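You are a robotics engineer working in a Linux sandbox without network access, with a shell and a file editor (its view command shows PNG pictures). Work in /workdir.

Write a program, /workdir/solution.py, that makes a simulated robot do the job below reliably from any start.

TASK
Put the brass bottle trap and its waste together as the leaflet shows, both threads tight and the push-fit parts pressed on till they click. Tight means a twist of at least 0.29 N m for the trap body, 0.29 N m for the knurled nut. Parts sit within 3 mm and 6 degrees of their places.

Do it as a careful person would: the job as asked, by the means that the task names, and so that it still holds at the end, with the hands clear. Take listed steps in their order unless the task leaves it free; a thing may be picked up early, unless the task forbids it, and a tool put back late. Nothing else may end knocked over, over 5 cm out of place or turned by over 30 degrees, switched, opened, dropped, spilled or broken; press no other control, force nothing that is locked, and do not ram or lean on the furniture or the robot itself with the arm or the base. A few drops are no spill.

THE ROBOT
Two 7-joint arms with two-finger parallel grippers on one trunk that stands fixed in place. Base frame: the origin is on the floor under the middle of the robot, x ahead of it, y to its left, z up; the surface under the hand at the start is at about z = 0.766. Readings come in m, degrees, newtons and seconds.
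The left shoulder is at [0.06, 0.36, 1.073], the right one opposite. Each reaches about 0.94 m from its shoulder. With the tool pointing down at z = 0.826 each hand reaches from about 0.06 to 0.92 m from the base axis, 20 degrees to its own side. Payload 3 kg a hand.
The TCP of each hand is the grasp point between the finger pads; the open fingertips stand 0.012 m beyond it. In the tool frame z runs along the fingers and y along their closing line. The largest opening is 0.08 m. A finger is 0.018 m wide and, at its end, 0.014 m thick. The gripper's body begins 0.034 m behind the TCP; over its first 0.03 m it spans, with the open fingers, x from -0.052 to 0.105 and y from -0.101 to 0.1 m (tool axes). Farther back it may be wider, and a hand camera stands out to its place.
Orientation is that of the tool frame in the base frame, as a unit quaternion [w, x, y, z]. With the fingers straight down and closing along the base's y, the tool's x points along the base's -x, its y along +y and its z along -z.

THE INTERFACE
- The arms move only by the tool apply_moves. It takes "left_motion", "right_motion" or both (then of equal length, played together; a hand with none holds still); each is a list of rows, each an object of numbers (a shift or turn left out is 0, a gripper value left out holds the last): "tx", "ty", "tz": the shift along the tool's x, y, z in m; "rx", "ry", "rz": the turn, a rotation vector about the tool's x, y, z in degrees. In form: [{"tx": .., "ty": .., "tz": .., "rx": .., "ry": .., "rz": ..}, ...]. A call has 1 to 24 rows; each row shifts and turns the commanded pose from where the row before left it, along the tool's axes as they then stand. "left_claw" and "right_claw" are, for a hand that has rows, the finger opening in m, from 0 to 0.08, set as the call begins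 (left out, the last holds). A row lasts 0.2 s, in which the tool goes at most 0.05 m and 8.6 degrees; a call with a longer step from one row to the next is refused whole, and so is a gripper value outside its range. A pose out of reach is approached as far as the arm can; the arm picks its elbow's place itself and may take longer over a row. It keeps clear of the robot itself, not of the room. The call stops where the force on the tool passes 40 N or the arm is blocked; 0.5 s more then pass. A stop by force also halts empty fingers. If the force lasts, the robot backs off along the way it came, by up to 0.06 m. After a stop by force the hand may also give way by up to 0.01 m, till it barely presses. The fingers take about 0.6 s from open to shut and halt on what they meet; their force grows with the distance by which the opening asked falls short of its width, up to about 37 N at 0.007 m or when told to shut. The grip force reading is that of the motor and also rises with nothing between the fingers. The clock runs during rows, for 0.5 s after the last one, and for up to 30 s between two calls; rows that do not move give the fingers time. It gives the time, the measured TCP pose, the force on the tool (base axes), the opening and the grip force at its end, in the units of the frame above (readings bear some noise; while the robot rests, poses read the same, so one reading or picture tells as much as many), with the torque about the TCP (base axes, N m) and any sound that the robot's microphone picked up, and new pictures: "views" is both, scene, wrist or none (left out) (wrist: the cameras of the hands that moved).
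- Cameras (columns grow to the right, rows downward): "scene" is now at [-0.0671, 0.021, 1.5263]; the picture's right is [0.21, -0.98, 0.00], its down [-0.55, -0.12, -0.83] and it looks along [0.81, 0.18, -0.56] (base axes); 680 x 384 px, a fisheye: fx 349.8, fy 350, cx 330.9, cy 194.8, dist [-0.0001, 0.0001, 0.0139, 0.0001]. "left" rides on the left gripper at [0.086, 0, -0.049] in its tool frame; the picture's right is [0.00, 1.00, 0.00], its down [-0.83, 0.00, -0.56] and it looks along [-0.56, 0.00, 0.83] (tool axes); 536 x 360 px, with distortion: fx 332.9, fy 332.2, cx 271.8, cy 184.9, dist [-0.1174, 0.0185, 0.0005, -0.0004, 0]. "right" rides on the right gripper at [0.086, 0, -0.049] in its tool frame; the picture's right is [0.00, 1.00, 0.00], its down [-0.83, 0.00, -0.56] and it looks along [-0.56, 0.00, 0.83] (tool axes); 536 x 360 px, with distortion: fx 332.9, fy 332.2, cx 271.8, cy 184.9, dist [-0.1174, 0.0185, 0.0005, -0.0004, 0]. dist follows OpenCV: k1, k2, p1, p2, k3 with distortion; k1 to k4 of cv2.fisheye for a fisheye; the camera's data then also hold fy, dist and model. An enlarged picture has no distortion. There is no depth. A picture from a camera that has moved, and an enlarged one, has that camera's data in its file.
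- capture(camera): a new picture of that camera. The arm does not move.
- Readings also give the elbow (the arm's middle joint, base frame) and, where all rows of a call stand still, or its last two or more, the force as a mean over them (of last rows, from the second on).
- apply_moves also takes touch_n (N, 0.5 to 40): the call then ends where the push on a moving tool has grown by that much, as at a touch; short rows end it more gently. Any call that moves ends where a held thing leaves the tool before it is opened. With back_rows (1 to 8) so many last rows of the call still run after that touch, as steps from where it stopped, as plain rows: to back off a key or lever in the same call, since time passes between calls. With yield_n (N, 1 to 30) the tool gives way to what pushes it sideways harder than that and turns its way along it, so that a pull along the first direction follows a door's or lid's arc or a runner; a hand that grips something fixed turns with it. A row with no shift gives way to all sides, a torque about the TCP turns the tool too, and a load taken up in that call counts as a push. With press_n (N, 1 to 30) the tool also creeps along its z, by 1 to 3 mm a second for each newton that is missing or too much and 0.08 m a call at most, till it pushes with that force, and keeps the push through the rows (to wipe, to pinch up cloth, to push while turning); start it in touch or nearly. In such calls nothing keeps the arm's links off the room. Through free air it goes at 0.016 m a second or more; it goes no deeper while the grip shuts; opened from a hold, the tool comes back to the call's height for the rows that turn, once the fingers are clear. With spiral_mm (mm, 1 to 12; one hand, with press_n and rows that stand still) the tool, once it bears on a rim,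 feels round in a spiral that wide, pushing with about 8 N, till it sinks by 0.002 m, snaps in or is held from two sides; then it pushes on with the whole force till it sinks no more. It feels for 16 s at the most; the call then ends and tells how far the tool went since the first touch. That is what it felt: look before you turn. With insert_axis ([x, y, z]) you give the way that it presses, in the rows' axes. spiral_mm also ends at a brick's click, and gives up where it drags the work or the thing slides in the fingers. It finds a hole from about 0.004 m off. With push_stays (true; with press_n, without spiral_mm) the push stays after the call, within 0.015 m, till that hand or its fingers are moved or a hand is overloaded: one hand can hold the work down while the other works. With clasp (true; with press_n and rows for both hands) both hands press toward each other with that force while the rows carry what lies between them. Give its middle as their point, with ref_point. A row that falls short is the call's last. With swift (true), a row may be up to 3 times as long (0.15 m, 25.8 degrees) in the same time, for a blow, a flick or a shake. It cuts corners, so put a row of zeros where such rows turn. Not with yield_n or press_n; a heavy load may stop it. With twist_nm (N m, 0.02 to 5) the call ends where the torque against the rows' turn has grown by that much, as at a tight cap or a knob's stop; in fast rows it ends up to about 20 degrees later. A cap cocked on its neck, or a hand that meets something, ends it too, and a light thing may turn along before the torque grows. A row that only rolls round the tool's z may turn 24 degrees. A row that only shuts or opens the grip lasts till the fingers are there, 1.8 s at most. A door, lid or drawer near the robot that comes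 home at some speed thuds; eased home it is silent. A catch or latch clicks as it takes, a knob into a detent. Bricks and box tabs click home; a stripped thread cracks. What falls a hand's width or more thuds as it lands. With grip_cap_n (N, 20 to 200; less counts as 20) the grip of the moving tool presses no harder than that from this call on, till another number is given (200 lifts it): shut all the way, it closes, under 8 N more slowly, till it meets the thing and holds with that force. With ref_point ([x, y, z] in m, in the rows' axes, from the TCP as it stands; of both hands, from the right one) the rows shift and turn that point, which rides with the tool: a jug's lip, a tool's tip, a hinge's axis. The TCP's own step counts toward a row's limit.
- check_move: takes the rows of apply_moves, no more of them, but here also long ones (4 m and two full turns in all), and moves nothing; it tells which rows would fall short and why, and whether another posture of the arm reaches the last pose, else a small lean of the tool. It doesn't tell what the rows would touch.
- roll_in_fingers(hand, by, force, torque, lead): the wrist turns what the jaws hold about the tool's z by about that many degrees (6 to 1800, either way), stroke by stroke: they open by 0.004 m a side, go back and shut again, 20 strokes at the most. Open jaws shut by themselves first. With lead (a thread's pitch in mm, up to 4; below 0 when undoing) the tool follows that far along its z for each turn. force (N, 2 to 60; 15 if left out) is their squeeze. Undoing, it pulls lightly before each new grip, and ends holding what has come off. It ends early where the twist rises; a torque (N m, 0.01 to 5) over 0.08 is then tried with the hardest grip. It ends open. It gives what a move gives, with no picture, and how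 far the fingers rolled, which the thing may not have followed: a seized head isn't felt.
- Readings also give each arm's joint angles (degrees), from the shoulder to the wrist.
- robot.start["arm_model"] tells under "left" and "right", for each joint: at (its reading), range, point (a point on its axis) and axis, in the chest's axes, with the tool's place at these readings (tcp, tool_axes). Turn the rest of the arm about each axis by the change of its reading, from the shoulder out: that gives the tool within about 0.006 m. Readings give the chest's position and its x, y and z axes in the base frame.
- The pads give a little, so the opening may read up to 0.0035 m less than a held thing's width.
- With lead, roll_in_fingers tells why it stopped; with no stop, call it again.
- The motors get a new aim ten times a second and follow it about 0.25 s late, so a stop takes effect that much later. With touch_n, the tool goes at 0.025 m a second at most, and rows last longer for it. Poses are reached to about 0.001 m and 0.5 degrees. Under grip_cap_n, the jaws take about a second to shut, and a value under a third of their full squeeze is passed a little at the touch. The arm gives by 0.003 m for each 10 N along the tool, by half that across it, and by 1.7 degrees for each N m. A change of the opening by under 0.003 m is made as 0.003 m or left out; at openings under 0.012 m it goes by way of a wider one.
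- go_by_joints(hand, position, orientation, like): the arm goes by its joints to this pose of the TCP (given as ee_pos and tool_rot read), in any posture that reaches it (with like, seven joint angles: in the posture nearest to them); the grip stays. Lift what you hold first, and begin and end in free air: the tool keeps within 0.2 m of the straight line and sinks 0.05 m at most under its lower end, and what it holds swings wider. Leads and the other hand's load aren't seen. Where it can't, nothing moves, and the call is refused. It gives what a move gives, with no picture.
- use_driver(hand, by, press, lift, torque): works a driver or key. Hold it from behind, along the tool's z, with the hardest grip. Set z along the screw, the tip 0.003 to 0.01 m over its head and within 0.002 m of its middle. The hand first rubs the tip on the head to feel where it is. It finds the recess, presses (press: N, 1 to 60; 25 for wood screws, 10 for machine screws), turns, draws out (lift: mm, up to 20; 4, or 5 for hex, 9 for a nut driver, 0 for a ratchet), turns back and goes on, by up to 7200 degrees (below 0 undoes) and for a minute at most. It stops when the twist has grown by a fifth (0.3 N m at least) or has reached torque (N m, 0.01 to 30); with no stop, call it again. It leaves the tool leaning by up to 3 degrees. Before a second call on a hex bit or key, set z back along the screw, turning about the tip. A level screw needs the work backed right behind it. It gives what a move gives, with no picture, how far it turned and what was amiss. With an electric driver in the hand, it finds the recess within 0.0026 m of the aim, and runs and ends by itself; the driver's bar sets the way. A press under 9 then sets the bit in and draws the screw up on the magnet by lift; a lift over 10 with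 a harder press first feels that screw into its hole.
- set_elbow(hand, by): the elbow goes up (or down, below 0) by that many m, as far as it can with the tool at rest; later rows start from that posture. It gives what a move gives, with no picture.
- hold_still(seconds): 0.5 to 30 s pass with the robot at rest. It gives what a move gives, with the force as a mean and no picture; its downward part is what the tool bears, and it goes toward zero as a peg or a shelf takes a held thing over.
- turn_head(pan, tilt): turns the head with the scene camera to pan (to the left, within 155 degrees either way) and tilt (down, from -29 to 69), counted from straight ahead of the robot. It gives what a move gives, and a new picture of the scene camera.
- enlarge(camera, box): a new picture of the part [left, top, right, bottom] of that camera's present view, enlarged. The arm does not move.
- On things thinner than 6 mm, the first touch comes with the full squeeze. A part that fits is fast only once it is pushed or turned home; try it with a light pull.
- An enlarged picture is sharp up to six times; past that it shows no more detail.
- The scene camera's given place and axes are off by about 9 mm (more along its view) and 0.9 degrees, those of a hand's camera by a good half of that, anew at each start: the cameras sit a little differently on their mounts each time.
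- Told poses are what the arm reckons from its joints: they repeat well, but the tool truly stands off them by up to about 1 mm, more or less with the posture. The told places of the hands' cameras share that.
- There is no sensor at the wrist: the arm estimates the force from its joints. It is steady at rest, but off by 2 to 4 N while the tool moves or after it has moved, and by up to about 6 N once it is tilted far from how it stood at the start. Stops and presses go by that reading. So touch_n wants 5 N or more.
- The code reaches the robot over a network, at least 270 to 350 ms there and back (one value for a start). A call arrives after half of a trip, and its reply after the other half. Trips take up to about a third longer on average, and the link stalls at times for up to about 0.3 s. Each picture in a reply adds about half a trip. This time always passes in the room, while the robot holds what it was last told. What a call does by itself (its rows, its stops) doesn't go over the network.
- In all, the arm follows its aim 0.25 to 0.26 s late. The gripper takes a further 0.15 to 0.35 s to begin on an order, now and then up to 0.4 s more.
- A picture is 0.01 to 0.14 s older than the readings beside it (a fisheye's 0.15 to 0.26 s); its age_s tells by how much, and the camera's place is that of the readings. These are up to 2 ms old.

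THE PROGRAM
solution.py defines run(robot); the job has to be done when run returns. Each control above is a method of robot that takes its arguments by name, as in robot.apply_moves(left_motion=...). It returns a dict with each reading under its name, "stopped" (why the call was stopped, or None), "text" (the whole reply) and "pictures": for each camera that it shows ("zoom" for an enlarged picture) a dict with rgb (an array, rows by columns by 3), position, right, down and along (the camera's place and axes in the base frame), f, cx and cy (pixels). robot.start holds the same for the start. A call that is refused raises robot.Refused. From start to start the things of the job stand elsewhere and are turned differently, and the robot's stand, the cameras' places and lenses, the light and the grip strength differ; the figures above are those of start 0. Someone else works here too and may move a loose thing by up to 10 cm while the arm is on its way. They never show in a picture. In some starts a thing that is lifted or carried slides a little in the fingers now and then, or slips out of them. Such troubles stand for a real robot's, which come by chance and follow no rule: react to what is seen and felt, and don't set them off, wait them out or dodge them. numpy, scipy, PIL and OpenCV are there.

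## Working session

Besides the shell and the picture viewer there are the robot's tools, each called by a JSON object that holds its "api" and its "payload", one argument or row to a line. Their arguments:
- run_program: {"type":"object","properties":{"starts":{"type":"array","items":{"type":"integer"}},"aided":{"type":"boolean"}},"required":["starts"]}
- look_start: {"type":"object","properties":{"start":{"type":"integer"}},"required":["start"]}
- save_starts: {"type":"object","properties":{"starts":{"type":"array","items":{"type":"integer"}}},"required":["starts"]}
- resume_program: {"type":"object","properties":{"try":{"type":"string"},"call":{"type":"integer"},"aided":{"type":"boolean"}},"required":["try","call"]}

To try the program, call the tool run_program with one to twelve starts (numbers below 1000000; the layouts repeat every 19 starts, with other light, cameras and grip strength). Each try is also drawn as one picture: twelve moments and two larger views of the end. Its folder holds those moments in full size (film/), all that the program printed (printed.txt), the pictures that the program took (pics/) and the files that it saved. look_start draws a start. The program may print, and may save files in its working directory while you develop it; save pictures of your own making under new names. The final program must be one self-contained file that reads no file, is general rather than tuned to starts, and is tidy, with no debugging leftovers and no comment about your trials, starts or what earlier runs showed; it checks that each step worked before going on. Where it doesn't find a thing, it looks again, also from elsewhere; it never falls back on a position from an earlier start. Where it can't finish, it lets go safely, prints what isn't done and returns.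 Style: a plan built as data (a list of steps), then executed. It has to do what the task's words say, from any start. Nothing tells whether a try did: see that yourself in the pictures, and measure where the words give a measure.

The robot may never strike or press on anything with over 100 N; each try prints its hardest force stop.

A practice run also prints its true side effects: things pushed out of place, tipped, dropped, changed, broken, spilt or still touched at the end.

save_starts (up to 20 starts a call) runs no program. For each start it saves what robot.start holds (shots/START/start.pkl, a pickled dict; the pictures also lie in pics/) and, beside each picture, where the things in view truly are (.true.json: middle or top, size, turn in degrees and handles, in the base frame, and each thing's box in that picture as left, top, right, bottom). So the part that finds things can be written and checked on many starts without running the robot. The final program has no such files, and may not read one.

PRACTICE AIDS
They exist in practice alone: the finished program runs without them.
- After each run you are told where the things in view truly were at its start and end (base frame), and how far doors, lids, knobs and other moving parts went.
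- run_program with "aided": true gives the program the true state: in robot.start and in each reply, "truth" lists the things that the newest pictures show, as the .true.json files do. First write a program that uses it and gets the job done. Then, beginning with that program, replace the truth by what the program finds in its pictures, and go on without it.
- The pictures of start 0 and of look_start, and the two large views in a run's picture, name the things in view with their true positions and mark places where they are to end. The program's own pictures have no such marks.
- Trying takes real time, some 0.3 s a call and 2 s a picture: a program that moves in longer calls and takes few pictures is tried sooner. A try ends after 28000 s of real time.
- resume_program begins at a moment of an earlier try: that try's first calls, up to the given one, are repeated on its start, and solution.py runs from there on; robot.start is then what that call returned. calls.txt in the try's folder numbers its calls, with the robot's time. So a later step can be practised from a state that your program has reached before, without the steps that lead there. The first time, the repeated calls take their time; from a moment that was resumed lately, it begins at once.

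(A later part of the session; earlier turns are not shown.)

```bash
cd /workdir; cat dev/e5.py | head -150; cut -c1-200 runs/016_start0/printed.txt | sed -n 1,90p
```

```text
FL=np.diag([-1,-1,1.])
def quat(R):
    q=Rot.from_matrix(R).as_quat();return [float(q[3]),float(q[0]),float(q[1]),float(q[2])]
class D2(Dev):
    def brief(s,h,tag=''):
        st=s.st;p,R=s.pose(h);e=(p-s.cmd[h][0])*1e3;a=np.degrees(Rot.from_matrix(R@s.cmd[h][1].T).as_rotvec())
        extra=[l[:150] for l in st['text'].split('\n') if not l.startswith(('left_','right_','clock','chest','head','left joints allow','right joints allow','stops so far','stopped in'))]
        print(tag,h[0],st['clock'],st[h+'_ee_pos'],'e',e.round(1).tolist(),a.round(1).tolist(),'F',st[h+'_wrist_force'],'M',st[h+'_moment'],'w',st[h+'_gripper_width'],(st['stopped'] or '')[11:90],extra or '')
    def rows(s,h,rows,claw=None,tag='',**kw):
        if claw is not None: kw[h+'_claw']=claw
        p0,R0=p,R=s.cmd[h]
        for r in rows:
            p=p+R@[r.get(k,0) for k in('tx','ty','tz')];R=R@Rot.from_rotvec(np.radians([r.get(k,0) for k in('rx','ry','rz')])).as_matrix()
        s.st=s.r.apply_moves(**{h+'_motion':rows},**kw);m=s.pose(h);stop=s.st['stopped'] or ''
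        if "row's line" in stop:
            u=(p-p0)/np.linalg.norm(p-p0);p=p0+u*(u@(m[0]-p0))
        elif stop or 'out of reach' in s.st['text'] or 'press_n' in kw: p,R=m
        s.cmd[h]=(p,R);s.brief(h,tag);return s.st
    def mv(s,h,p,R=None,step=0.045,claw=None,tag='',still=0,**kw):
        p0,R0=s.cmd[h]
        if R is None: R=R0
        p=np.array(p,float);rv=Rot.from_matrix(R0.T@R).as_rotvec()
        n=int(max(np.linalg.norm(p-p0)/step,np.degrees(np.linalg.norm(rv))/8.5))+1;rows=[];Rc=R0
        for i in range(n):
            t=Rc.T@(p-p0)/n; r=np.degrees(rv/n)
            rows.append(dict(tx=t[0],ty=t[1],tz=t[2],rx=r[0],ry=r[1],rz=r[2]));Rc=Rc@Rot.from_rotvec(rv/n).as_matrix()
        rows+=[dict(tx=0)]*still
        for i in range(0,len(rows),24):
            s.rows(h,rows[i:i+24],claw,tag,**kw)
            if s.st['stopped']: break
    def gj(s,h,p,R,like,tag='gj'):
        s.st=s.r.go_by_joints(hand=h,position=[float(v) for v in p],orientation=quat(R),like=like);s.cmd[h]=(np.array(p,float),R);s.brief(h,tag);print('   q',s.st[h+'_joint angles'])
def run(robot):
    d=D2(robot);V=ori(0,0);SG={'left':1,'right':-1}
    def park(h,z=1.08): d.mv(h,[0.36,0.40*SG[h] if h=='left' else -0.37,z],V,claw=0.08)
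    park('left');park('right')
    r=robot.turn_head(pan=0,tilt=48);d.full['scene']=d.keep(r,'scene','scene','head')
    T={t['name']:t for t in r['truth']}
    B=np.array(T['black seal']['centre'][:2])-[-.055,.135];B=B.round(3);print('B',B,list(r.keys()))
    for box in ([100,60,330,290],[230,60,460,290],[360,60,590,290],[140,40,540,330]): d.keep(robot.enlarge(camera='scene',box=box),'scene','zoom','survey')
    def P(x,y,z): return np.array([B[0]+x,B[1]+y-0.0003,z])
    def zm(h,tag,box=[110,130,434,346]):
        r=robot.enlarge(camera=h,box=box);d.keep(r,h,'zoom',tag);return r
    def look(h,p,tag,size=0.11):
        tp,R=d.pose(h);c=R.T@(np.array(p)-tp)-[0.086,0,-0.049];x,y,z=c[1],c@[-.8274,0,-.5616],c@[-.5616,0,.8274]
        u,v,s=272+333*x/z,185+333*y/z,size/2*333/z
        return zm(h,tag,[int(max(0,u-1.3*s)),int(max(0,v-s)),int(min(536,u+1.3*s)),int(min(360,v+s))])
    def show(r,*names): print('TRUTH',[(t['name'],t['centre'],t['yaw'],t['tilt'],t['foot_top_z']) for t in r['truth'] if t['name'] in names])
    def where(r,name):
        t=[t for t in r['truth'] if t['name']==name];return t[0] if t else None
    def down(h,n,s,**kw):
        v=d.cmd[h][1].T@[0,0,-s];return d.rows(h,[dict(tx=v[0],ty=v[1],tz=v[2])]*n,**kw)
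    def shut(h,cap=200): d.rows(h,[dict(tx=0)],claw=0,tag='grip',grip_cap_n=cap)
    def opn(h,w): d.rows(h,[dict(tx=0)],claw=w,tag='open')
    def spin(h,c,deg,n,dz=0,pre=0,post=0,**kw):
        p,R=d.cmd[h];Z=Rot.from_euler('z',-deg/n,degrees=True).as_matrix();a=p-np.r_[c,p[2]];t=R.T@(Z@a-a+[0,0,-dz/n]);v=R.T@[0,0,-deg/n]
        return d.rows(h,[dict(tx=0)]*pre+[dict(tx=t[0],ty=t[1],tz=t[2],rx=v[0],ry=v[1],rz=v[2])]*n+[dict(tx=0)]*post,**kw)
    def calib(h):
        off=np.array([-.03,.03*SG[h],0]) if h=='right' else np.zeros(3)
        for yaw,z,o in ((-60,.94,0),(60,.94,0),(0,.99,-.05),(0,.895,0)):
            d.mv(h,P(o,0,z)+off,ori(yaw+(-20 if h=='left' else 20),0),still=1);look(h,P(0,0,.835),'cal',0.11)
        if h=='left':
            d.mv(h,P(0,0,.878),V,claw=0.03);down(h,16,.001,touch_n=6,tag='rim');d.mv(h,P(0,0,.95),V)
    HOME={'black seal':(-.055,.135),'blue washer':(.022,.145),'trap body':(.1,.1645),'inlet tube':(.175,.11),'hair catcher':(.035,-.115),'knurled nut':(.037,-.19),'waste body':(-.05,-.125),'white seal':(-.05,-.215),'waste flange':(-.05,-.305),'waste dome':(.037,-.28)}
    GRIP={'black seal':(.8005,.016),'blue washer':(.7955,.052),'trap body':(.8415,.06),'inlet tube':(.867,.05),'hair catcher':(.808,.035),'knurled nut':(.7905,.065),'waste body':(.820,.075),'white seal':(.8005,.018),'waste flange':(.7965,.072),'waste dome':(.792,.07)}
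    def pick(h,name,R=V,z=None):
        gz,w=GRIP[name];p=P(*HOME[name],gz);wall='seal' in name;e=np.array([0,-.0236,0])*wall
        zz=max(d.cmd[h][0][2],gz+.08)
        d.mv(h,np.r_[p[:2],zz],R,claw=w);d.mv(h,p+[0,0,.08],R,still=1);r=look(h,p-[0,0,.012],name,0.13 if 'tube' in name or 'trap' in name else .085);t=where(r,name)
        if t and name!='trap body' and np.hypot(*(t['centre'][:2]-p[:2]))>.002:
            print('MOVED',t);p[:2]=t['centre'][:2];p[2]+=t['foot_top_z'][0]-(.783 if wall or 'blue' in name else .775)
        d.mv(h,p+e+[0,0,.02],R);d.mv(h,p+e-[0,0,.006*wall],R,step=.002 if wall else .005,touch_n=6,tag='down')
        shut(h,20 if wall else 200);g=d.pose(h)[0]-p+[0,0,gz]
        d.mv(h,np.r_[(p+e)[:2],z],R,step=.03,tag='lift')
        if d.st['stopped'] or d.st[h+'_gripper_width']<.002:
            show(robot.capture(camera='scene'),name);raise RuntimeError('lost '+name)
        return g
    def over(h,name,g,z,R=V):
        d.mv(h,P(g[0],g[1],d.cmd[h][0][2]),R,step=.03);d.mv(h,P(g[0],g[1],z+.03),R,still=1);zm(h,'hold '+name)
        d.mv(h,P(g[0],g[1],z+.003),R,step=.01)
    def after(h,w,*names,up=.07):
        opn(h,w);z=d.cmd[h][0][2];d.mv(h,d.cmd[h][0]+[0,0,up],still=1);show(look(h,P(0,0,z-.03),'after '+names[0],.12),*names)
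    def fine(h,c,goal,n=14,step=1.5):
        m0=d.st[h+'_moment'][2]
        for j in range(n):
            spin(h,c,step,1,post=2,tag='fine')
            if d.st[h+'_moment'][2]-m0>goal: return True
    def chain(phase,mode):
        h='left';calib(h);c=P(0,0,0)[:2]
        g=pick(h,'black seal',z=.905);over(h,'black',g,.873);down(h,12,.0008,touch_n=6,tag='neck');after(h,.014,'black seal')
        g=pick(h,'trap body',z=.955);over(h,'body',g,.925)
        if phase: d.rows(h,[dict(rz=-phase/6)]*6)
        down(h,16,.001,touch_n=8,tag='touch');yaw=phase;total=-phase
        for k in range(8):
            n=int((yaw+120)/10);y0=d.cmd[h][1]
            spin(h,c,n*10,n,dz=.0015*n/36,twist_nm=.35,tag='turn%d'%k);stop=d.st['stopped']
            Rn=d.pose(h)[1];y=np.degrees(np.arctan2(-Rn[1,0],-Rn[0,0]));total+=yaw-y;print('total',total)
            show(zm(h,'turn'),'trap body')
            if stop: break
            if mode=='roll' and total>800: break
            d.rows(h,[dict(tx=0)]*3+[dict(rz=-24)]*9,claw=.05);d.mv(h,np.r_[c,d.cmd[h][0][2]],ori(120,0));shut(h);yaw=120
        if mode=='roll':
            opn(h,.05);d.mv(h,np.r_[c,d.cmd[h][0][2]],V)
            for k in range(2):
                d.st=robot.roll_in_fingers(hand=h,by=500,force=35,torque=.36,lead=1.5);d.cmd[h]=d.pose(h);d.brief(h,'roll');print(d.st['text'][-400:]);show(zm(h,'turn'),'trap body')
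        else:
            opn(h,.05);shut(h);fine(h,c,.36)
        after(h,.05,'trap body');d.mv(h,d.cmd[h][0],V) if abs(Rot.from_matrix(d.cmd[h][1].T@V).magnitude())<2.5 else None
        R=ori(-20,35);d.mv(h,P(.05,.12,1.0),R);g=pick(h,'inlet tube',R,z=1.035);over(h,'tube',g,.912+g[2]-.775,R)
        down(h,24,.0022,touch_n=10,tag='tube');down(h,20,.001,touch_n=30,tag='tube push');after(h,.05,'inlet tube')
        d.mv(h,P(0,.1,1.04),V);g=pick(h,'blue washer',z=1.025);over(h,'blue',g,.978+g[2]-.783);down(h,24,.002,touch_n=12,tag='blue');after(h,.052,'blue washer','inlet tube',up=.1)
        park('left');h='right';d.mv(h,P(0,-.19,1.0),V);g=pick(h,'knurled nut',z=1.03);over(h,'nut',g,.978+g[2]-.775);down(h,24,.002,touch_n=12,tag='nut');after(h,.065,'knurled nut','blue washer',up=.1)
        park('right');h='left';tilt=62;O=lambda y:ori(y,tilt)@FL;zt=.921
        pos=lambda y,z:np.r_[c,z]-.004*O(y)[:,2]*[1,1,0]
        d.gj(h,pos(-130,1.03),O(-130),[50,40,-45,90,70,100,40]);d.mv(h,pos(-130,.99),claw=.07);d.mv(h,pos(-130,zt),step=.005,touch_n=8,tag='side');show(zm(h,'side'),'knurled nut','trap body')
        total=0
        for k in range(18):
            spin(h,c,-100,12,tag='back');d.mv(h,pos(-30,zt-total*.0015/360),O(-30));shut(h);print('   q',d.st[h+'_joint angles'])
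            a=12 if mode!='slow' or total<600 else 24
            spin(h,c,100,a,dz=.0005+.0015*100/360,twist_nm=.35,tag='nut%d'%k);stop=d.st['stopped']
            Rn=d.pose(h)[1];y=np.degrees(np.arctan2(Rn[1,2],Rn[0,2]));total+=-30-y;print('total',total)
            if stop:
                opn(h,.07);show(zm(h,'nutturn'),'knurled nut','trap body');shut(h);ok=fine(h,c,.36,8);opn(h,.07);show(zm(h,'nutturn'),'knurled nut','trap body')
                if ok: break
                d.mv(h,pos(-130,zt-total*.0015/360),O(-130),step=.0005)
            else:
                opn(h,.07)
                if k%3==0: show(zm(h,'nutturn'),'knurled nut','trap body')
        if mode=='strip':
            shut(h)
            for j in range(14):
                spin(h,c,3,1,post=2,tag='strip')
                if j%2: show(zm(h,'nutturn'),'knurled nut','trap body')
            opn(h,.07)
        d.mv(h,d.cmd[h][0]+[0,0,.11],step=.02);d.gj(h,[.4,.35,1.1],V,[0,-20,0,130,0,70,0]);h='right';d.mv(h,P(0,-.19,1.0),V)
        g=pick(h,'waste body',z=1.07);over(h,'waste',g,.978+g[2]-.775);down(h,24,.002,touch_n=10,tag='waste');down(h,20,.001,touch_n=20,tag='push');down(h,20,.001,touch_n=31,tag='push')
        foot=d.pose(h)[0][2]-g[2]+.775;after(h,.075,'waste body');print('foot',foot);d.mv(h,d.cmd[h][0]+[0,-.1,0])
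        g=pick(h,'white seal',z=foot+.1);over(h,'white',g,foot+.065);down(h,12,.0008,touch_n=6,tag='collar');after(h,.016,'white seal',up=.05);d.mv(h,d.cmd[h][0]+[0,-.1,0])
        g=pick(h,'waste flange',z=foot+.105);over(h,'flange',g,foot+.05+g[2]-.775);down(h,20,.001,touch_n=10,tag='flange');down(h,20,.001,touch_n=31,tag='push');after(h,.072,'waste flange',up=.05);d.mv(h,d.cmd[h][0]+[0,-.1,0])
        g=pick(h,'hair catcher',z=foot+.12);over(h,'hair',g,foot+.056+g[2]-.775);down(h,24,.001,touch_n=10,tag='hair');after(h,.035,'hair catcher',up=.05);d.mv(h,d.cmd[h][0]+[0,-.1,0])
        g=pick(h,'waste dome',z=foot+.125);over(h,'dome',g,foot+.074+g[2]-.775);down(h,24,.001,touch_n=8,tag='dome');down(h,20,.001,touch_n=16,tag='push');down(h,20,.001,touch_n=31,tag='push');after(h,.07,'waste dome','hair catcher',up=.05)
        park(h,1.12);d.cap('scene');d.zoom('scene',P(0,0,.91),.35,'end')
    def data(height):
        for h,names in(('left',['black seal','blue washer','trap body']),('right',['knurled nut','waste body','white seal','waste flange','hair catcher','waste dome'])):
            calib(h)
            for n in names:
                if n in T and T[n]['tilt']>5:
                    p=np.array(T[n]['centre']);d.mv(h,np.r_[p[:2],.95],V);d.mv(h,p+[0,0,.08],V,still=1);look(h,p,'lying '+n);d.mv(h,p+[0,0,.17]);continue
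                try: pick(h,n,z=GRIP[n][0]+height)
                except RuntimeError as e: print(e)
 l 2.5 [0.361, 0.3997, 1.0809] e [1.0, -0.3, 0.9] [0.0, 0.0, 0.0] F [0.9, -1.8, -2.4] M [0.16, 0.0, -0.02] w 0.0801  
 r 5.9 [0.3609, -0.3698, 1.0801] e [0.9, 0.2, 0.1] [0.0, 0.1, 0.0] F [1.9, 0.1, -0.9] M [-0.01, 0.05, -0.11] w 0.0801  
B [0.583 0.125] ['stopped', 'text', 'clock', 'left_ee_pos', 'left_tool_rot', 'left_wrist_force', 'left_moment', 'left_gripper_width', 'left_grip_force', 'left_joint angles', 'left_elbow', 'right_ee_po
 l 13.5 [0.5838, 0.1244, 0.9406] e [0.8, -0.3, 0.6] [-0.1, 0.1, 0.1] F [0.2, 0.4, -0.5] M [-0.04, -0.07, -0.01] w 0.0801  
 l 18.0 [0.5835, 0.1249, 0.9405] e [0.5, 0.2, 0.5] [-0.2, -0.1, -0.1] F [0.9, -0.9, -1.5] M [-0.07, 0.15, -0.01] w 0.0801  
 l 21.1 [0.5326, 0.1245, 0.9904] e [-0.4, -0.2, 0.4] [0.1, -0.1, -0.0] F [2.0, -1.2, 0.0] M [0.11, 0.2, 0.06] w 0.0801  
 l 23.2 [0.5832, 0.1246, 0.8946] e [0.2, -0.1, -0.4] [0.1, -0.0, -0.0] F [-0.2, -2.0, -0.4] M [0.27, 0.02, 0.04] w 0.0801  
 l 25.7 [0.5832, 0.1248, 0.8778] e [0.2, 0.1, -0.2] [-0.1, -0.0, -0.0] F [-0.3, 0.5, -0.3] M [-0.06, -0.01, 0.04] w 0.0296  
rim l 28.7 [0.5828, 0.1246, 0.8702] e [-0.2, -0.1, 0.0] [0.0, 0.0, -0.0] F [0.7, -0.5, 1.2] M [0.06, 0.15, 0.07] w 0.0296 row 11 (left hand): the force on the tool changed by as much as was asked; the
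 l 29.9 [0.5831, 0.1255, 0.9498] e [0.1, 0.8, -0.2] [-0.0, -0.1, -0.0] F [1.8, 0.4, -1.3] M [-0.13, 0.1, 0.01] w 0.0296  
 l 32.3 [0.5289, 0.2588, 0.95] e [0.9, -0.9, 0.0] [-0.1, -0.0, 0.0] F [-0.1, 0.4, -0.4] M [-0.07, -0.05, 0.05] w 0.0155  
 l 33.8 [0.5283, 0.2588, 0.8799] e [0.3, -0.9, -0.6] [-0.1, -0.0, 0.0] F [-0.5, 0.4, 0.4] M [-0.01, -0.08, 0.06] w 0.0155  
 l 36.3 [0.5287, 0.2359, 0.8208] e [0.7, -0.2, 0.3] [-0.1, -0.0, 0.0] F [-0.7, -1.0, -1.1] M [0.06, -0.02, 0.08] w 0.0155  
down l 40.0 [0.5287, 0.2358, 0.7983] e [0.7, -0.3, 0.0] [0.0, 0.0, 0.0] F [1.1, -0.5, 0.2] M [0.08, 0.1, 0.08] w 0.0155 row 14 (left hand): the force on the tool changed by as much as was asked; the  
grip l 42.6 [0.5287, 0.2358, 0.7983] e [0.7, -0.3, 0.0] [-0.1, -0.0, 0.0] F [1.0, -0.6, 0.1] M [0.08, 0.08, 0.09] w 0.0049  
lift l 44.3 [0.5279, 0.2359, 0.9047] e [-0.1, -0.2, -0.3] [0.0, 0.1, -0.1] F [1.7, -2.0, -1.9] M [0.22, 0.2, -0.02] w 0.0049  
 l 46.1 [0.5841, 0.1004, 0.9047] e [0.4, -0.4, -0.3] [0.0, 0.0, 0.0] F [-0.1, -0.9, 0.3] M [0.11, -0.02, -0.06] w 0.0049  
 l 47.3 [0.5839, 0.1006, 0.9033] e [0.2, -0.2, 0.3] [-0.1, -0.0, 0.0] F [0.6, -1.9, 1.3] M [0.2, 0.03, -0.08] w 0.0049  
 l 49.3 [0.584, 0.1005, 0.8757] e [0.3, -0.3, -0.3] [-0.1, -0.0, 0.0] F [0.2, -2.2, 0.6] M [0.24, -0.08, 0.04] w 0.0049  
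neck l 52.3 [0.5842, 0.1004, 0.8701] e [0.5, -0.4, 0.0] [-0.1, -0.0, 0.0] F [-0.2, -1.8, 1.0] M [0.21, -0.09, 0.03] w 0.0049 row 11 (left hand): the force on the tool changed by as much as was asked; 
open l 54.2 [0.5842, 0.1004, 0.8701] e [0.5, -0.4, 0.0] [-0.1, -0.0, 0.0] F [0.1, -1.7, 0.9] M [0.17, -0.07, 0.03] w 0.0139  
 l 55.7 [0.5838, 0.1006, 0.9406] e [0.1, -0.2, 0.5] [-0.1, -0.0, -0.1] F [-1.5, -0.5, -2.1] M [0.12, -0.17, 0.06] w 0.0139  
TRUTH [('black seal', [0.583, 0.125, 0.851], -92.0, 14, [0.839, 0.862])]
 l 58.0 [0.6838, 0.2896, 0.9399] e [0.8, 0.4, -0.2] [-0.2, 0.1, 0.1] F [0.1, -2.8, 0.6] M [0.25, 0.01, -0.05] w 0.0604  
 l 59.2 [0.6827, 0.2893, 0.9213] e [-0.3, 0.1, -0.2] [0.0, 0.0, 0.2] F [0.5, -0.3, 1.0] M [0.04, 0.08, 0.04] w 0.0604  
 l 61.0 [0.6832, 0.2892, 0.8621] e [0.2, 0.0, 0.6] [0.0, 0.0, 0.2] F [-1.5, -0.6, -0.8] M [0.02, -0.17, -0.04] w 0.0604  
down l 62.7 [0.6834, 0.2894, 0.8532] e [0.4, 0.2, 0.0] [-0.1, -0.0, 0.2] F [-0.4, 1.2, 0.7] M [-0.12, -0.04, -0.03] w 0.0604 row 4 (left hand): the force on the tool changed by as much as was asked; t
grip l 64.1 [0.6833, 0.2893, 0.8532] e [0.3, 0.1, 0.0] [0.0, 0.1, 0.2] F [0.1, 0.6, 0.5] M [-0.08, -0.01, -0.03] w 0.0  
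lift l 65.7 [0.6828, 0.2891, 0.9542] e [-0.2, -0.1, -0.8] [0.0, 0.0, 0.2] F [0.9, -1.5, -0.4] M [0.14, -0.02, 0.02] w 0.0  
TRUTH [('trap body', [0.664, 0.25, 0.808], -91.0, 0, [0.775, 0.841])]
lost trap body
```

```bash
cd /workdir; for r in 016_start1 016_start2 016_start10 016_start12 016_start14; do echo == $r; grep -E "^(turn|fine|roll|total|TRUTH|nut|strip)" runs/$r/printed.txt | sed -e 's/\[0\.[0-9]*, 0\.[0-9]*, \(0\.[0-9]*\)\] e \[[^]]*\]/z \1/' -e 's/row [0-9]* (left hand): the//' | cut -c1-150 | head -75; done 2>&1 | head -230
```

```text
== 016_start1
TRUTH [('black seal', [0.527, 0.21, 0.785], -90.0, 0, [0.783, 0.788])]
TRUTH [('blue washer', [0.605, 0.22, 0.786], -90.0, 0, [0.783, 0.79])]
TRUTH [('trap body', [0.683, 0.224, 0.808], -90.0, 0, [0.775, 0.841])]
TRUTH [('knurled nut', [0.62, -0.115, 0.784], -90.0, 0, [0.775, 0.794])]
TRUTH [('waste body', [0.533, -0.05, 0.8], -90.0, 0, [0.775, 0.825])]
TRUTH [('white seal', [0.532, -0.139, 0.786], -90.0, 0, [0.783, 0.789])]
TRUTH [('waste flange', [0.533, -0.23, 0.784], -90.0, 0, [0.775, 0.793])]
TRUTH [('waste dome', [0.62, -0.205, 0.783], -90.0, 0, [0.775, 0.792])]
== 016_start2
TRUTH [('black seal', [0.528, 0.258, 0.786], -91.0, 3, [0.783, 0.79])]
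TRUTH [('blue washer', [0.605, 0.27, 0.786], -90.0, 0, [0.783, 0.79])]
TRUTH [('trap body', [0.683, 0.272, 0.808], -90.0, 0, [0.775, 0.841])]
TRUTH [('knurled nut', [0.62, -0.065, 0.784], -90.0, 0, [0.775, 0.794])]
TRUTH [('waste body', [0.533, 0.0, 0.8], -90.0, 0, [0.775, 0.825])]
TRUTH [('white seal', [0.533, -0.09, 0.786], -90.0, 0, [0.783, 0.789])]
TRUTH [('waste flange', [0.533, -0.18, 0.784], -90.0, 0, [0.775, 0.793])]
TRUTH [('hair catcher', [0.618, 0.01, 0.793], -90.0, 0, [0.775, 0.811])]
TRUTH [('waste dome', [0.623, -0.131, 0.783], -99.0, 0, [0.775, 0.792])]
TRUTH [('waste dome', [0.623, -0.131, 0.783], -99.0, 0, [0.775, 0.792])]
== 016_start10
TRUTH [('black seal', [0.582, 0.074, 0.853], -88.0, 21, [0.837, 0.869])]
turn0 l 73.4 z 0.9273 [0.1, -0.1, 0.3] F [-0.2, 1.6, -3.2] M [-0.33, 0.06, -0.04] w 0.04  
total 119.74274978395925
TRUTH [('trap body', [0.571, 0.082, 0.894], 150.0, 2, [0.86, 0.929])]
turn1 l 87.8 z 0.9271 [-0.1, 0.4, 0.1] F [0.2, -0.1, 0.3] M [0.03, 0.23, 0.05] w 0.0407  
total 359.6415350096438
TRUTH [('trap body', [0.584, 0.059, 0.892], -90.0, 1, [0.858, 0.926])]
turn2 l 101.5 z 0.9261 [-0.0, -0.2, -0.1] F [-0.5, 2.7, -0.6] M [-0.06, -0.03, -0.12] w 0.0403  
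total 599.7393122021333
TRUTH [('trap body', [0.597, 0.083, 0.884], 30.0, 0, [0.851, 0.917])]
turn3 l 115.7 z 0.9263 [-0.1, 0.2, -0.1] F [0.2, 2.9, 0.7] M [0.0, 0.0, -0.07] w 0.04  
total 839.8369484298057
TRUTH [('trap body', [0.57, 0.083, 0.882], 150.0, 0, [0.849, 0.915])]
roll l 124.6 z 0.9281 [0.0, 0.0, 0.0] F [0.5, 0.0, -1.2] M [-0.07, 0.11, -0.11] w 0.0 e shut, and hold nothing ['fingers rolled: 0.0', 'strokes: 0', '
TRUTH [('trap body', [0.57, 0.082, 0.882], 150.0, 0, [0.849, 0.915])]
roll l 127.4 z 0.9281 [0.0, 0.0, 0.0] F [0.4, -0.1, -1.2] M [-0.05, 0.09, -0.11] w 0.0 e shut, and hold nothing ['fingers rolled: 0.0', 'strokes: 0', 
TRUTH [('trap body', [0.57, 0.082, 0.882], 150.0, 0, [0.849, 0.915])]
TRUTH [('trap body', [0.57, 0.082, 0.882], 150.0, 0, [0.849, 0.915])]
TRUTH [('inlet tube', [0.583, 0.074, 0.926], -89.0, 0, [0.871, 0.981])]
TRUTH [('inlet tube', [0.583, 0.074, 0.926], -89.0, 0, [0.871, 0.981]), ('blue washer', [0.583, 0.074, 0.919], -90.0, 0, [0.915, 0.922])]
nut r 216.3 z 0.9474 [0.0, 0.0, 0.0] F [-1.4, 2.0, 0.2] M [-0.12, -0.22, 0.03] w 0.0489  
TRUTH [('blue washer', [0.583, 0.074, 0.919], -90.0, 0, [0.915, 0.922]), ('knurled nut', [0.583, 0.074, 0.922], -90.0, 0, [0.912, 0.931])]
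TRUTH [('trap body', [0.57, 0.082, 0.882], 150.0, 0, [0.849, 0.915]), ('knurled nut', [0.583, 0.074, 0.922], -90.0, 0, [0.912, 0.931])]
nut0 l 242.2 z 0.9206 [-0.3, -0.2, -0.1] F [-2.7, -2.9, -0.5] M [-0.32, -0.06, 0.15] w 0.0494  
total 99.86860854305004
TRUTH [('trap body', [0.577, 0.089, 0.882], 115.0, 0, [0.849, 0.915]), ('knurled nut', [0.583, 0.075, 0.921], 170.0, 0, [0.912, 0.931])]
nut1 l 254.6 z 0.9214 [-0.1, -0.1, -0.1] F [-3.8, 0.1, 2.2] M [-0.2, -0.04, 0.16] w 0.0489  
total 199.95321396941225
nut2 l 265.4 z 0.9207 [-0.1, -0.1, 0.0] F [-3.1, -0.3, 1.5] M [-0.21, 0.17, 0.16] w 0.0497  
total 299.84839864488134
nut3 l 276.8 z 0.9207 [-0.1, -0.2, -0.0] F [-4.1, 0.2, 2.9] M [-0.1, -0.04, -0.07] w 0.0489  
total 399.75695555420367
TRUTH [('trap body', [0.599, 0.077, 0.881], 9.0, 0, [0.848, 0.914]), ('knurled nut', [0.583, 0.075, 0.92], -128.0, 0, [0.91, 0.929])]
nut4 l 288.9 z 0.9204 [0.0, 0.0, 0.0] F [-3.2, 1.5, -1.0] M [-0.26, 0.03, 0.2] w 0.0495  torque grew by the amount asked; the commanded pose is  
total 499.49578260348767
TRUTH [('trap body', [0.597, 0.067, 0.881], -29.0, 0, [0.848, 0.914]), ('knurled nut', [0.583, 0.075, 0.919], 132.0, 0, [0.909, 0.928])]
fine l 294.0 z 0.9204 [-0.1, -0.1, -0.3] F [-1.8, 1.8, -1.4] M [-0.21, 0.11, 0.15] w 0.0495  
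fine l 295.4 z 0.9204 [-0.1, -0.1, -0.1] F [-2.9, 2.2, -1.6] M [-0.21, 0.04, 0.17] w 0.0495  
fine l 296.8 z 0.9203 [-0.2, -0.2, -0.2] F [-1.8, 1.9, -1.6] M [-0.28, 0.1, 0.11] w 0.0495  
fine l 298.2 z 0.9203 [-0.2, -0.2, -0.2] F [-2.0, 2.9, -1.3] M [-0.22, 0.03, 0.18] w 0.0495  
fine l 299.6 z 0.9203 [-0.2, -0.3, -0.0] F [-3.1, 1.8, -1.9] M [-0.25, -0.04, 0.18] w 0.0495  
fine l 301.1 z 0.9203 [-0.2, -0.2, -0.1] F [-1.7, 2.5, -0.7] M [-0.2, -0.07, 0.02] w 0.0495  
fine l 302.4 z 0.9203 [-0.3, -0.3, -0.0] F [-0.8, 2.6, -0.9] M [-0.18, -0.04, -0.03] w 0.0495  
fine l 303.9 z 0.9202 [-0.2, -0.3, -0.1] F [-2.0, 2.3, -0.9] M [-0.16, -0.03, -0.03] w 0.0495  
TRUTH [('trap body', [0.597, 0.067, 0.881], -29.0, 0, [0.848, 0.914]), ('knurled nut', [0.583, 0.075, 0.919], 120.0, 0, [0.909, 0.928])]
nut5 l 316.9 z 0.9183 [0.1, 0.0, -0.2] F [-0.6, -2.5, -1.6] M [-0.1, 0.1, -0.02] w 0.0494  
total 599.7540451853747
nut6 l 327.5 z 0.9191 [-0.1, 0.1, 0.0] F [-3.0, 1.7, 1.7] M [-0.3, 0.0, 0.17] w 0.0493  
total 699.7685692373889
TRUTH [('trap body', [0.58, 0.059, 0.881], -102.0, 0, [0.848, 0.914]), ('knurled nut', [0.583, 0.075, 0.918], -79.0, 0, [0.908, 0.927])]
nut7 l 338.4 z 0.9181 [0.0, 0.0, 0.0] F [0.3, -0.7, -1.6] M [-0.21, -0.03, -0.14] w 0.0491  torque grew by the amount asked; the commanded pose is n 
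total 767.6143160138391
TRUTH [('trap body', [0.572, 0.064, 0.881], -138.0, 0, [0.848, 0.914]), ('knurled nut', [0.583, 0.075, 0.917], -147.0, 0, [0.908, 0.927])]
fine l 343.6 z 0.9181 [-0.0, 0.0, -0.3] F [-2.6, 1.3, -1.1] M [-0.2, -0.12, -0.03] w 0.0491  
fine l 345.0 z 0.9181 [-0.0, -0.0, -0.0] F [-3.0, 1.4, -1.0] M [-0.2, -0.1, -0.04] w 0.0491  
fine l 346.4 z 0.9181 [-0.0, -0.1, -0.0] F [-1.1, 1.7, -1.9] M [-0.23, -0.08, -0.19] w 0.0491  
fine l 347.8 z 0.9181 [-0.1, -0.0, -0.2] F [-0.9, 1.9, -1.7] M [-0.18, -0.08, -0.18] w 0.0491  
fine l 349.2 z 0.918 [-0.1, -0.1, -0.0] F [-1.9, 1.2, -1.4] M [-0.13, -0.13, -0.13] w 0.0491  
fine l 350.6 z 0.918 [-0.1, -0.2, -0.0] F [-1.9, 1.8, -1.5] M [-0.12, -0.08, -0.1] w 0.0491  
fine l 352.0 z 0.918 [-0.2, -0.2, -0.2] F [-1.5, 0.0, -2.1] M [-0.07, -0.07, -0.07] w 0.0491  
fine l 353.4 z 0.9179 [-0.1, -0.2, 0.2] F [-2.2, 0.5, -1.4] M [-0.05, -0.09, -0.1] w 0.0491  
TRUTH [('trap body', [0.572, 0.064, 0.881], -138.0, 0, [0.848, 0.914]), ('knurled nut', [0.584, 0.075, 0.917], -159.0, 0, [0.908, 0.927])]
nut8 l 366.3 z 0.9179 [0.0, 0.1, -0.4] F [3.3, 0.7, 0.2] M [-0.26, 0.26, -0.02] w 0.0493  
total 868.0080181631972
nut9 l 377.4 z 0.9179 [-0.1, -0.1, -0.1] F [1.7, 0.5, 1.3] M [-0.38, -0.02, 0.08] w 0.0491  
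total 968.017367852045
TRUTH [('trap body', [0.57, 0.083, 0.88], 147.0, 0, [0.847, 0.913]), ('knurled nut', [0.583, 0.075, 0.916], 0.0, 0, [0.907, 0.926])]
nut10 l 389.0 z 0.9175 [-0.1, 0.0, -0.3] F [0.2, 0.9, 0.8] M [-0.53, -0.01, 0.03] w 0.0495  
total 1068.3102245688933
nut11 l 400.8 z 0.9175 [0.0, 0.0, 0.0] F [-0.7, 1.2, -1.6] M [-0.19, 0.11, -0.02] w 0.0489  torque grew by the amount asked; the commanded pose is  
total 1168.1983972006278
TRUTH [('trap body', [0.588, 0.09, 0.88], 74.0, 0, [0.847, 0.913]), ('knurled nut', [0.583, 0.075, 0.915], 161.0, 0, [0.906, 0.925])]
fine l 405.9 z 0.9175 [0.1, -0.0, -0.3] F [-1.2, 2.6, 0.1] M [-0.21, 0.21, -0.09] w 0.0489  
fine l 407.3 z 0.9175 [0.1, -0.1, 0.2] F [-0.7, 3.5, -1.8] M [-0.34, 0.24, 0.08] w 0.0489  
fine l 408.7 z 0.9175 [0.0, -0.1, -0.2] F [-1.7, 0.9, -0.9] M [0.05, 0.09, -0.15] w 0.0489  
== 016_start12
TRUTH [('black seal', [0.628, 0.26, 0.785], -90.0, 0, [0.783, 0.788])]
TRUTH [('blue washer', [0.705, 0.27, 0.786], -90.0, 0, [0.783, 0.79])]
TRUTH [('trap body', [0.783, 0.272, 0.808], -90.0, 0, [0.775, 0.841])]
TRUTH [('knurled nut', [0.719, -0.065, 0.784], -90.0, 0, [0.775, 0.794])]
TRUTH [('waste body', [0.633, -0.007, 0.8], -90.0, 0, [0.775, 0.825])]
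TRUTH [('waste body', [0.633, -0.007, 0.8], -90.0, 0, [0.775, 0.825])]
TRUTH [('white seal', [0.632, -0.091, 0.786], -90.0, 0, [0.783, 0.789])]
TRUTH [('waste flange', [0.633, -0.18, 0.784], -92.0, 0, [0.775, 0.793])]
TRUTH [('waste flange', [0.633, -0.18, 0.784], -92.0, 0, [0.775, 0.793])]
TRUTH [('hair catcher', [0.718, 0.009, 0.793], -90.0, 0, [0.775, 0.811])]
TRUTH [('waste dome', [0.72, -0.154, 0.783], -90.0, 0, [0.775, 0.792])]
== 016_start14
TRUTH [('black seal', [0.578, 0.209, 0.785], -90.0, 0, [0.783, 0.788])]
TRUTH [('blue washer', [0.655, 0.22, 0.786], -90.0, 0, [0.783, 0.79])]
TRUTH [('trap body', [0.733, 0.223, 0.808], -90.0, 0, [0.775, 0.841])]
TRUTH [('knurled nut', [0.669, -0.116, 0.784], -90.0, 0, [0.775, 0.794])]
TRUTH [('waste body', [0.582, -0.05, 0.8], -90.0, 0, [0.775, 0.825])]
TRUTH [('white seal', [0.583, -0.141, 0.786], -90.0, 0, [0.783, 0.789])]
TRUTH [('waste flange', [0.582, -0.23, 0.784], -90.0, 0, [0.775, 0.793])]
TRUTH [('hair catcher', [0.667, -0.04, 0.793], -90.0, 0, [0.775, 0.811])]
TRUTH [('waste dome', [0.67, -0.206, 0.783], -90.0, 0, [0.775, 0.792])]
```

```bash
cd /workdir; for r in 016_start3 016_start5 016_start7 016_start9; do echo == $r; grep -E "^(turn|fine|roll|total|TRUTH|nut|strip|open|grip)" runs/$r/printed.txt | sed -e 's/\[0\.[0-9]*, 0\.[0-9]*, \(0\.[0-9]*\)\] e \[[^]]*\]/z \1/' -e 's/row [0-9]* (left hand): the//' | cut -c1-150 | awk '/^fine|^strip|^roll/ || /torque/ {p=3} p>0 {print; p--}' | head -60; done 2>&1 | head -230
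```

```text
== 016_start3
turn4 l 131.6 [0.5832, -0.0262, 0.918] e [0.0, 0.0, 0.0] [0.0, 0.0, 0.0] F [-0.2, -1.8, -0.1] M [-0.08, -0.12, 0.09] w 0.0403  torque grew by the amou
total 1061.4449283242918
TRUTH [('trap body', [0.591, -0.039, 0.879], -60.0, 0, [0.846, 0.912])]
fine l 136.9 [0.5831, -0.0257, 0.9179] e [-0.1, 0.5, -0.1] [-0.0, 0.0, 0.6] F [-0.3, -0.2, 0.1] M [-0.01, -0.14, 0.22] w 0.0403  
fine l 138.3 [0.5831, -0.0257, 0.9179] e [-0.1, 0.5, -0.1] [-0.0, 0.0, 0.4] F [0.0, 0.2, 0.1] M [-0.06, -0.25, 0.22] w 0.0403  
fine l 139.7 [0.5831, -0.0257, 0.9179] e [-0.0, 0.5, -0.1] [-0.0, 0.0, 0.7] F [0.0, -0.1, 0.0] M [-0.1, -0.1, 0.2] w 0.0403  
fine l 141.1 [0.5831, -0.0258, 0.9179] e [-0.0, 0.4, -0.1] [-0.0, -0.2, 0.5] F [-0.5, 0.6, 0.4] M [-0.1, -0.33, 0.18] w 0.04  
fine l 142.6 [0.5831, -0.0258, 0.9179] e [0.0, 0.4, -0.1] [0.1, -0.1, 0.5] F [0.1, 0.6, 0.6] M [-0.21, -0.27, 0.25] w 0.04  
fine l 144.0 [0.583, -0.0258, 0.9178] e [-0.1, 0.4, -0.2] [0.1, -0.1, 0.9] F [-0.1, 0.4, 0.7] M [-0.15, -0.34, 0.29] w 0.04  
fine l 145.4 [0.583, -0.0257, 0.9178] e [-0.0, 0.5, -0.2] [-0.0, -0.2, 1.0] F [0.3, 0.5, 0.7] M [-0.25, -0.25, 0.26] w 0.04  
fine l 146.8 [0.583, -0.0257, 0.9178] e [-0.0, 0.5, -0.2] [0.1, -0.1, 0.9] F [0.1, 0.3, 0.1] M [-0.15, -0.25, 0.4] w 0.04  
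open l 148.2 [0.583, -0.0257, 0.9178] e [-0.0, 0.5, -0.2] [0.1, -0.1, 0.4] F [0.2, 0.4, 0.0] M [-0.18, -0.19, -0.08] w 0.05  
TRUTH [('trap body', [0.589, -0.04, 0.879], -67.0, 0, [0.846, 0.912])]
nut0 l 257.5 [0.5795, -0.023, 0.9203] e [0.0, 0.0, 0.0] [0.0, 0.0, 0.0] F [-0.4, -2.1, 0.1] M [0.13, -0.22, -0.18] w 0.0403  torque grew by the amount
total 0.8949639270826317
open l 258.9 [0.5807, -0.023, 0.9202] e [1.2, 0.0, -0.1] [0.0, 0.2, 0.0] F [0.8, -1.0, 0.0] M [-0.01, -0.09, 0.01] w 0.0703  
fine l 263.0 [0.5806, -0.0235, 0.9203] e [1.0, -0.6, 0.0] [0.0, 0.1, 1.1] F [1.1, -2.4, 0.3] M [-0.02, -0.1, 0.65] w 0.0403  
open l 264.4 [0.5807, -0.0232, 0.9202] e [1.1, -0.3, -0.1] [-0.0, 0.1, -0.1] F [1.1, -0.9, 0.2] M [-0.01, -0.13, 0.02] w 0.0707  
TRUTH [('trap body', [0.589, -0.04, 0.879], -69.0, 0, [0.846, 0.912]), ('knurled nut', [0.581, -0.038, 0.969], -154.0, 60, [0.935, 1.003])]
== 016_start5
== 016_start7
turn5 l 152.9 z 0.9179 [0.0, 0.0, 0.0] F [0.1, 0.6, -0.3] M [-0.2, 0.11, -0.18] w 0.04  torque grew by the amount asked; the commanded pose is  
total 1187.1500907759144
TRUTH [('trap body', [0.567, 0.028, 0.879], 170.0, 0, [0.846, 0.912])]
fine l 158.4 z 0.9179 [0.0, -0.0, 0.7] F [-0.7, 0.4, -0.2] M [-0.18, -0.06, 0.08] w 0.04  
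fine l 159.9 z 0.9179 [0.0, -0.0, 0.6] F [-0.8, -0.1, -0.2] M [-0.05, 0.0, 0.19] w 0.04  
fine l 161.4 z 0.9179 [0.0, -0.0, 0.7] F [-0.9, -0.1, -0.2] M [-0.06, 0.03, 0.25] w 0.04  
open l 162.7 z 0.9179 [0.0, -0.0, 0.2] F [-0.6, -0.1, -0.3] M [-0.11, -0.03, -0.02] w 0.05  
TRUTH [('trap body', [0.568, 0.029, 0.879], 167.0, 0, [0.846, 0.912])]
== 016_start9
```

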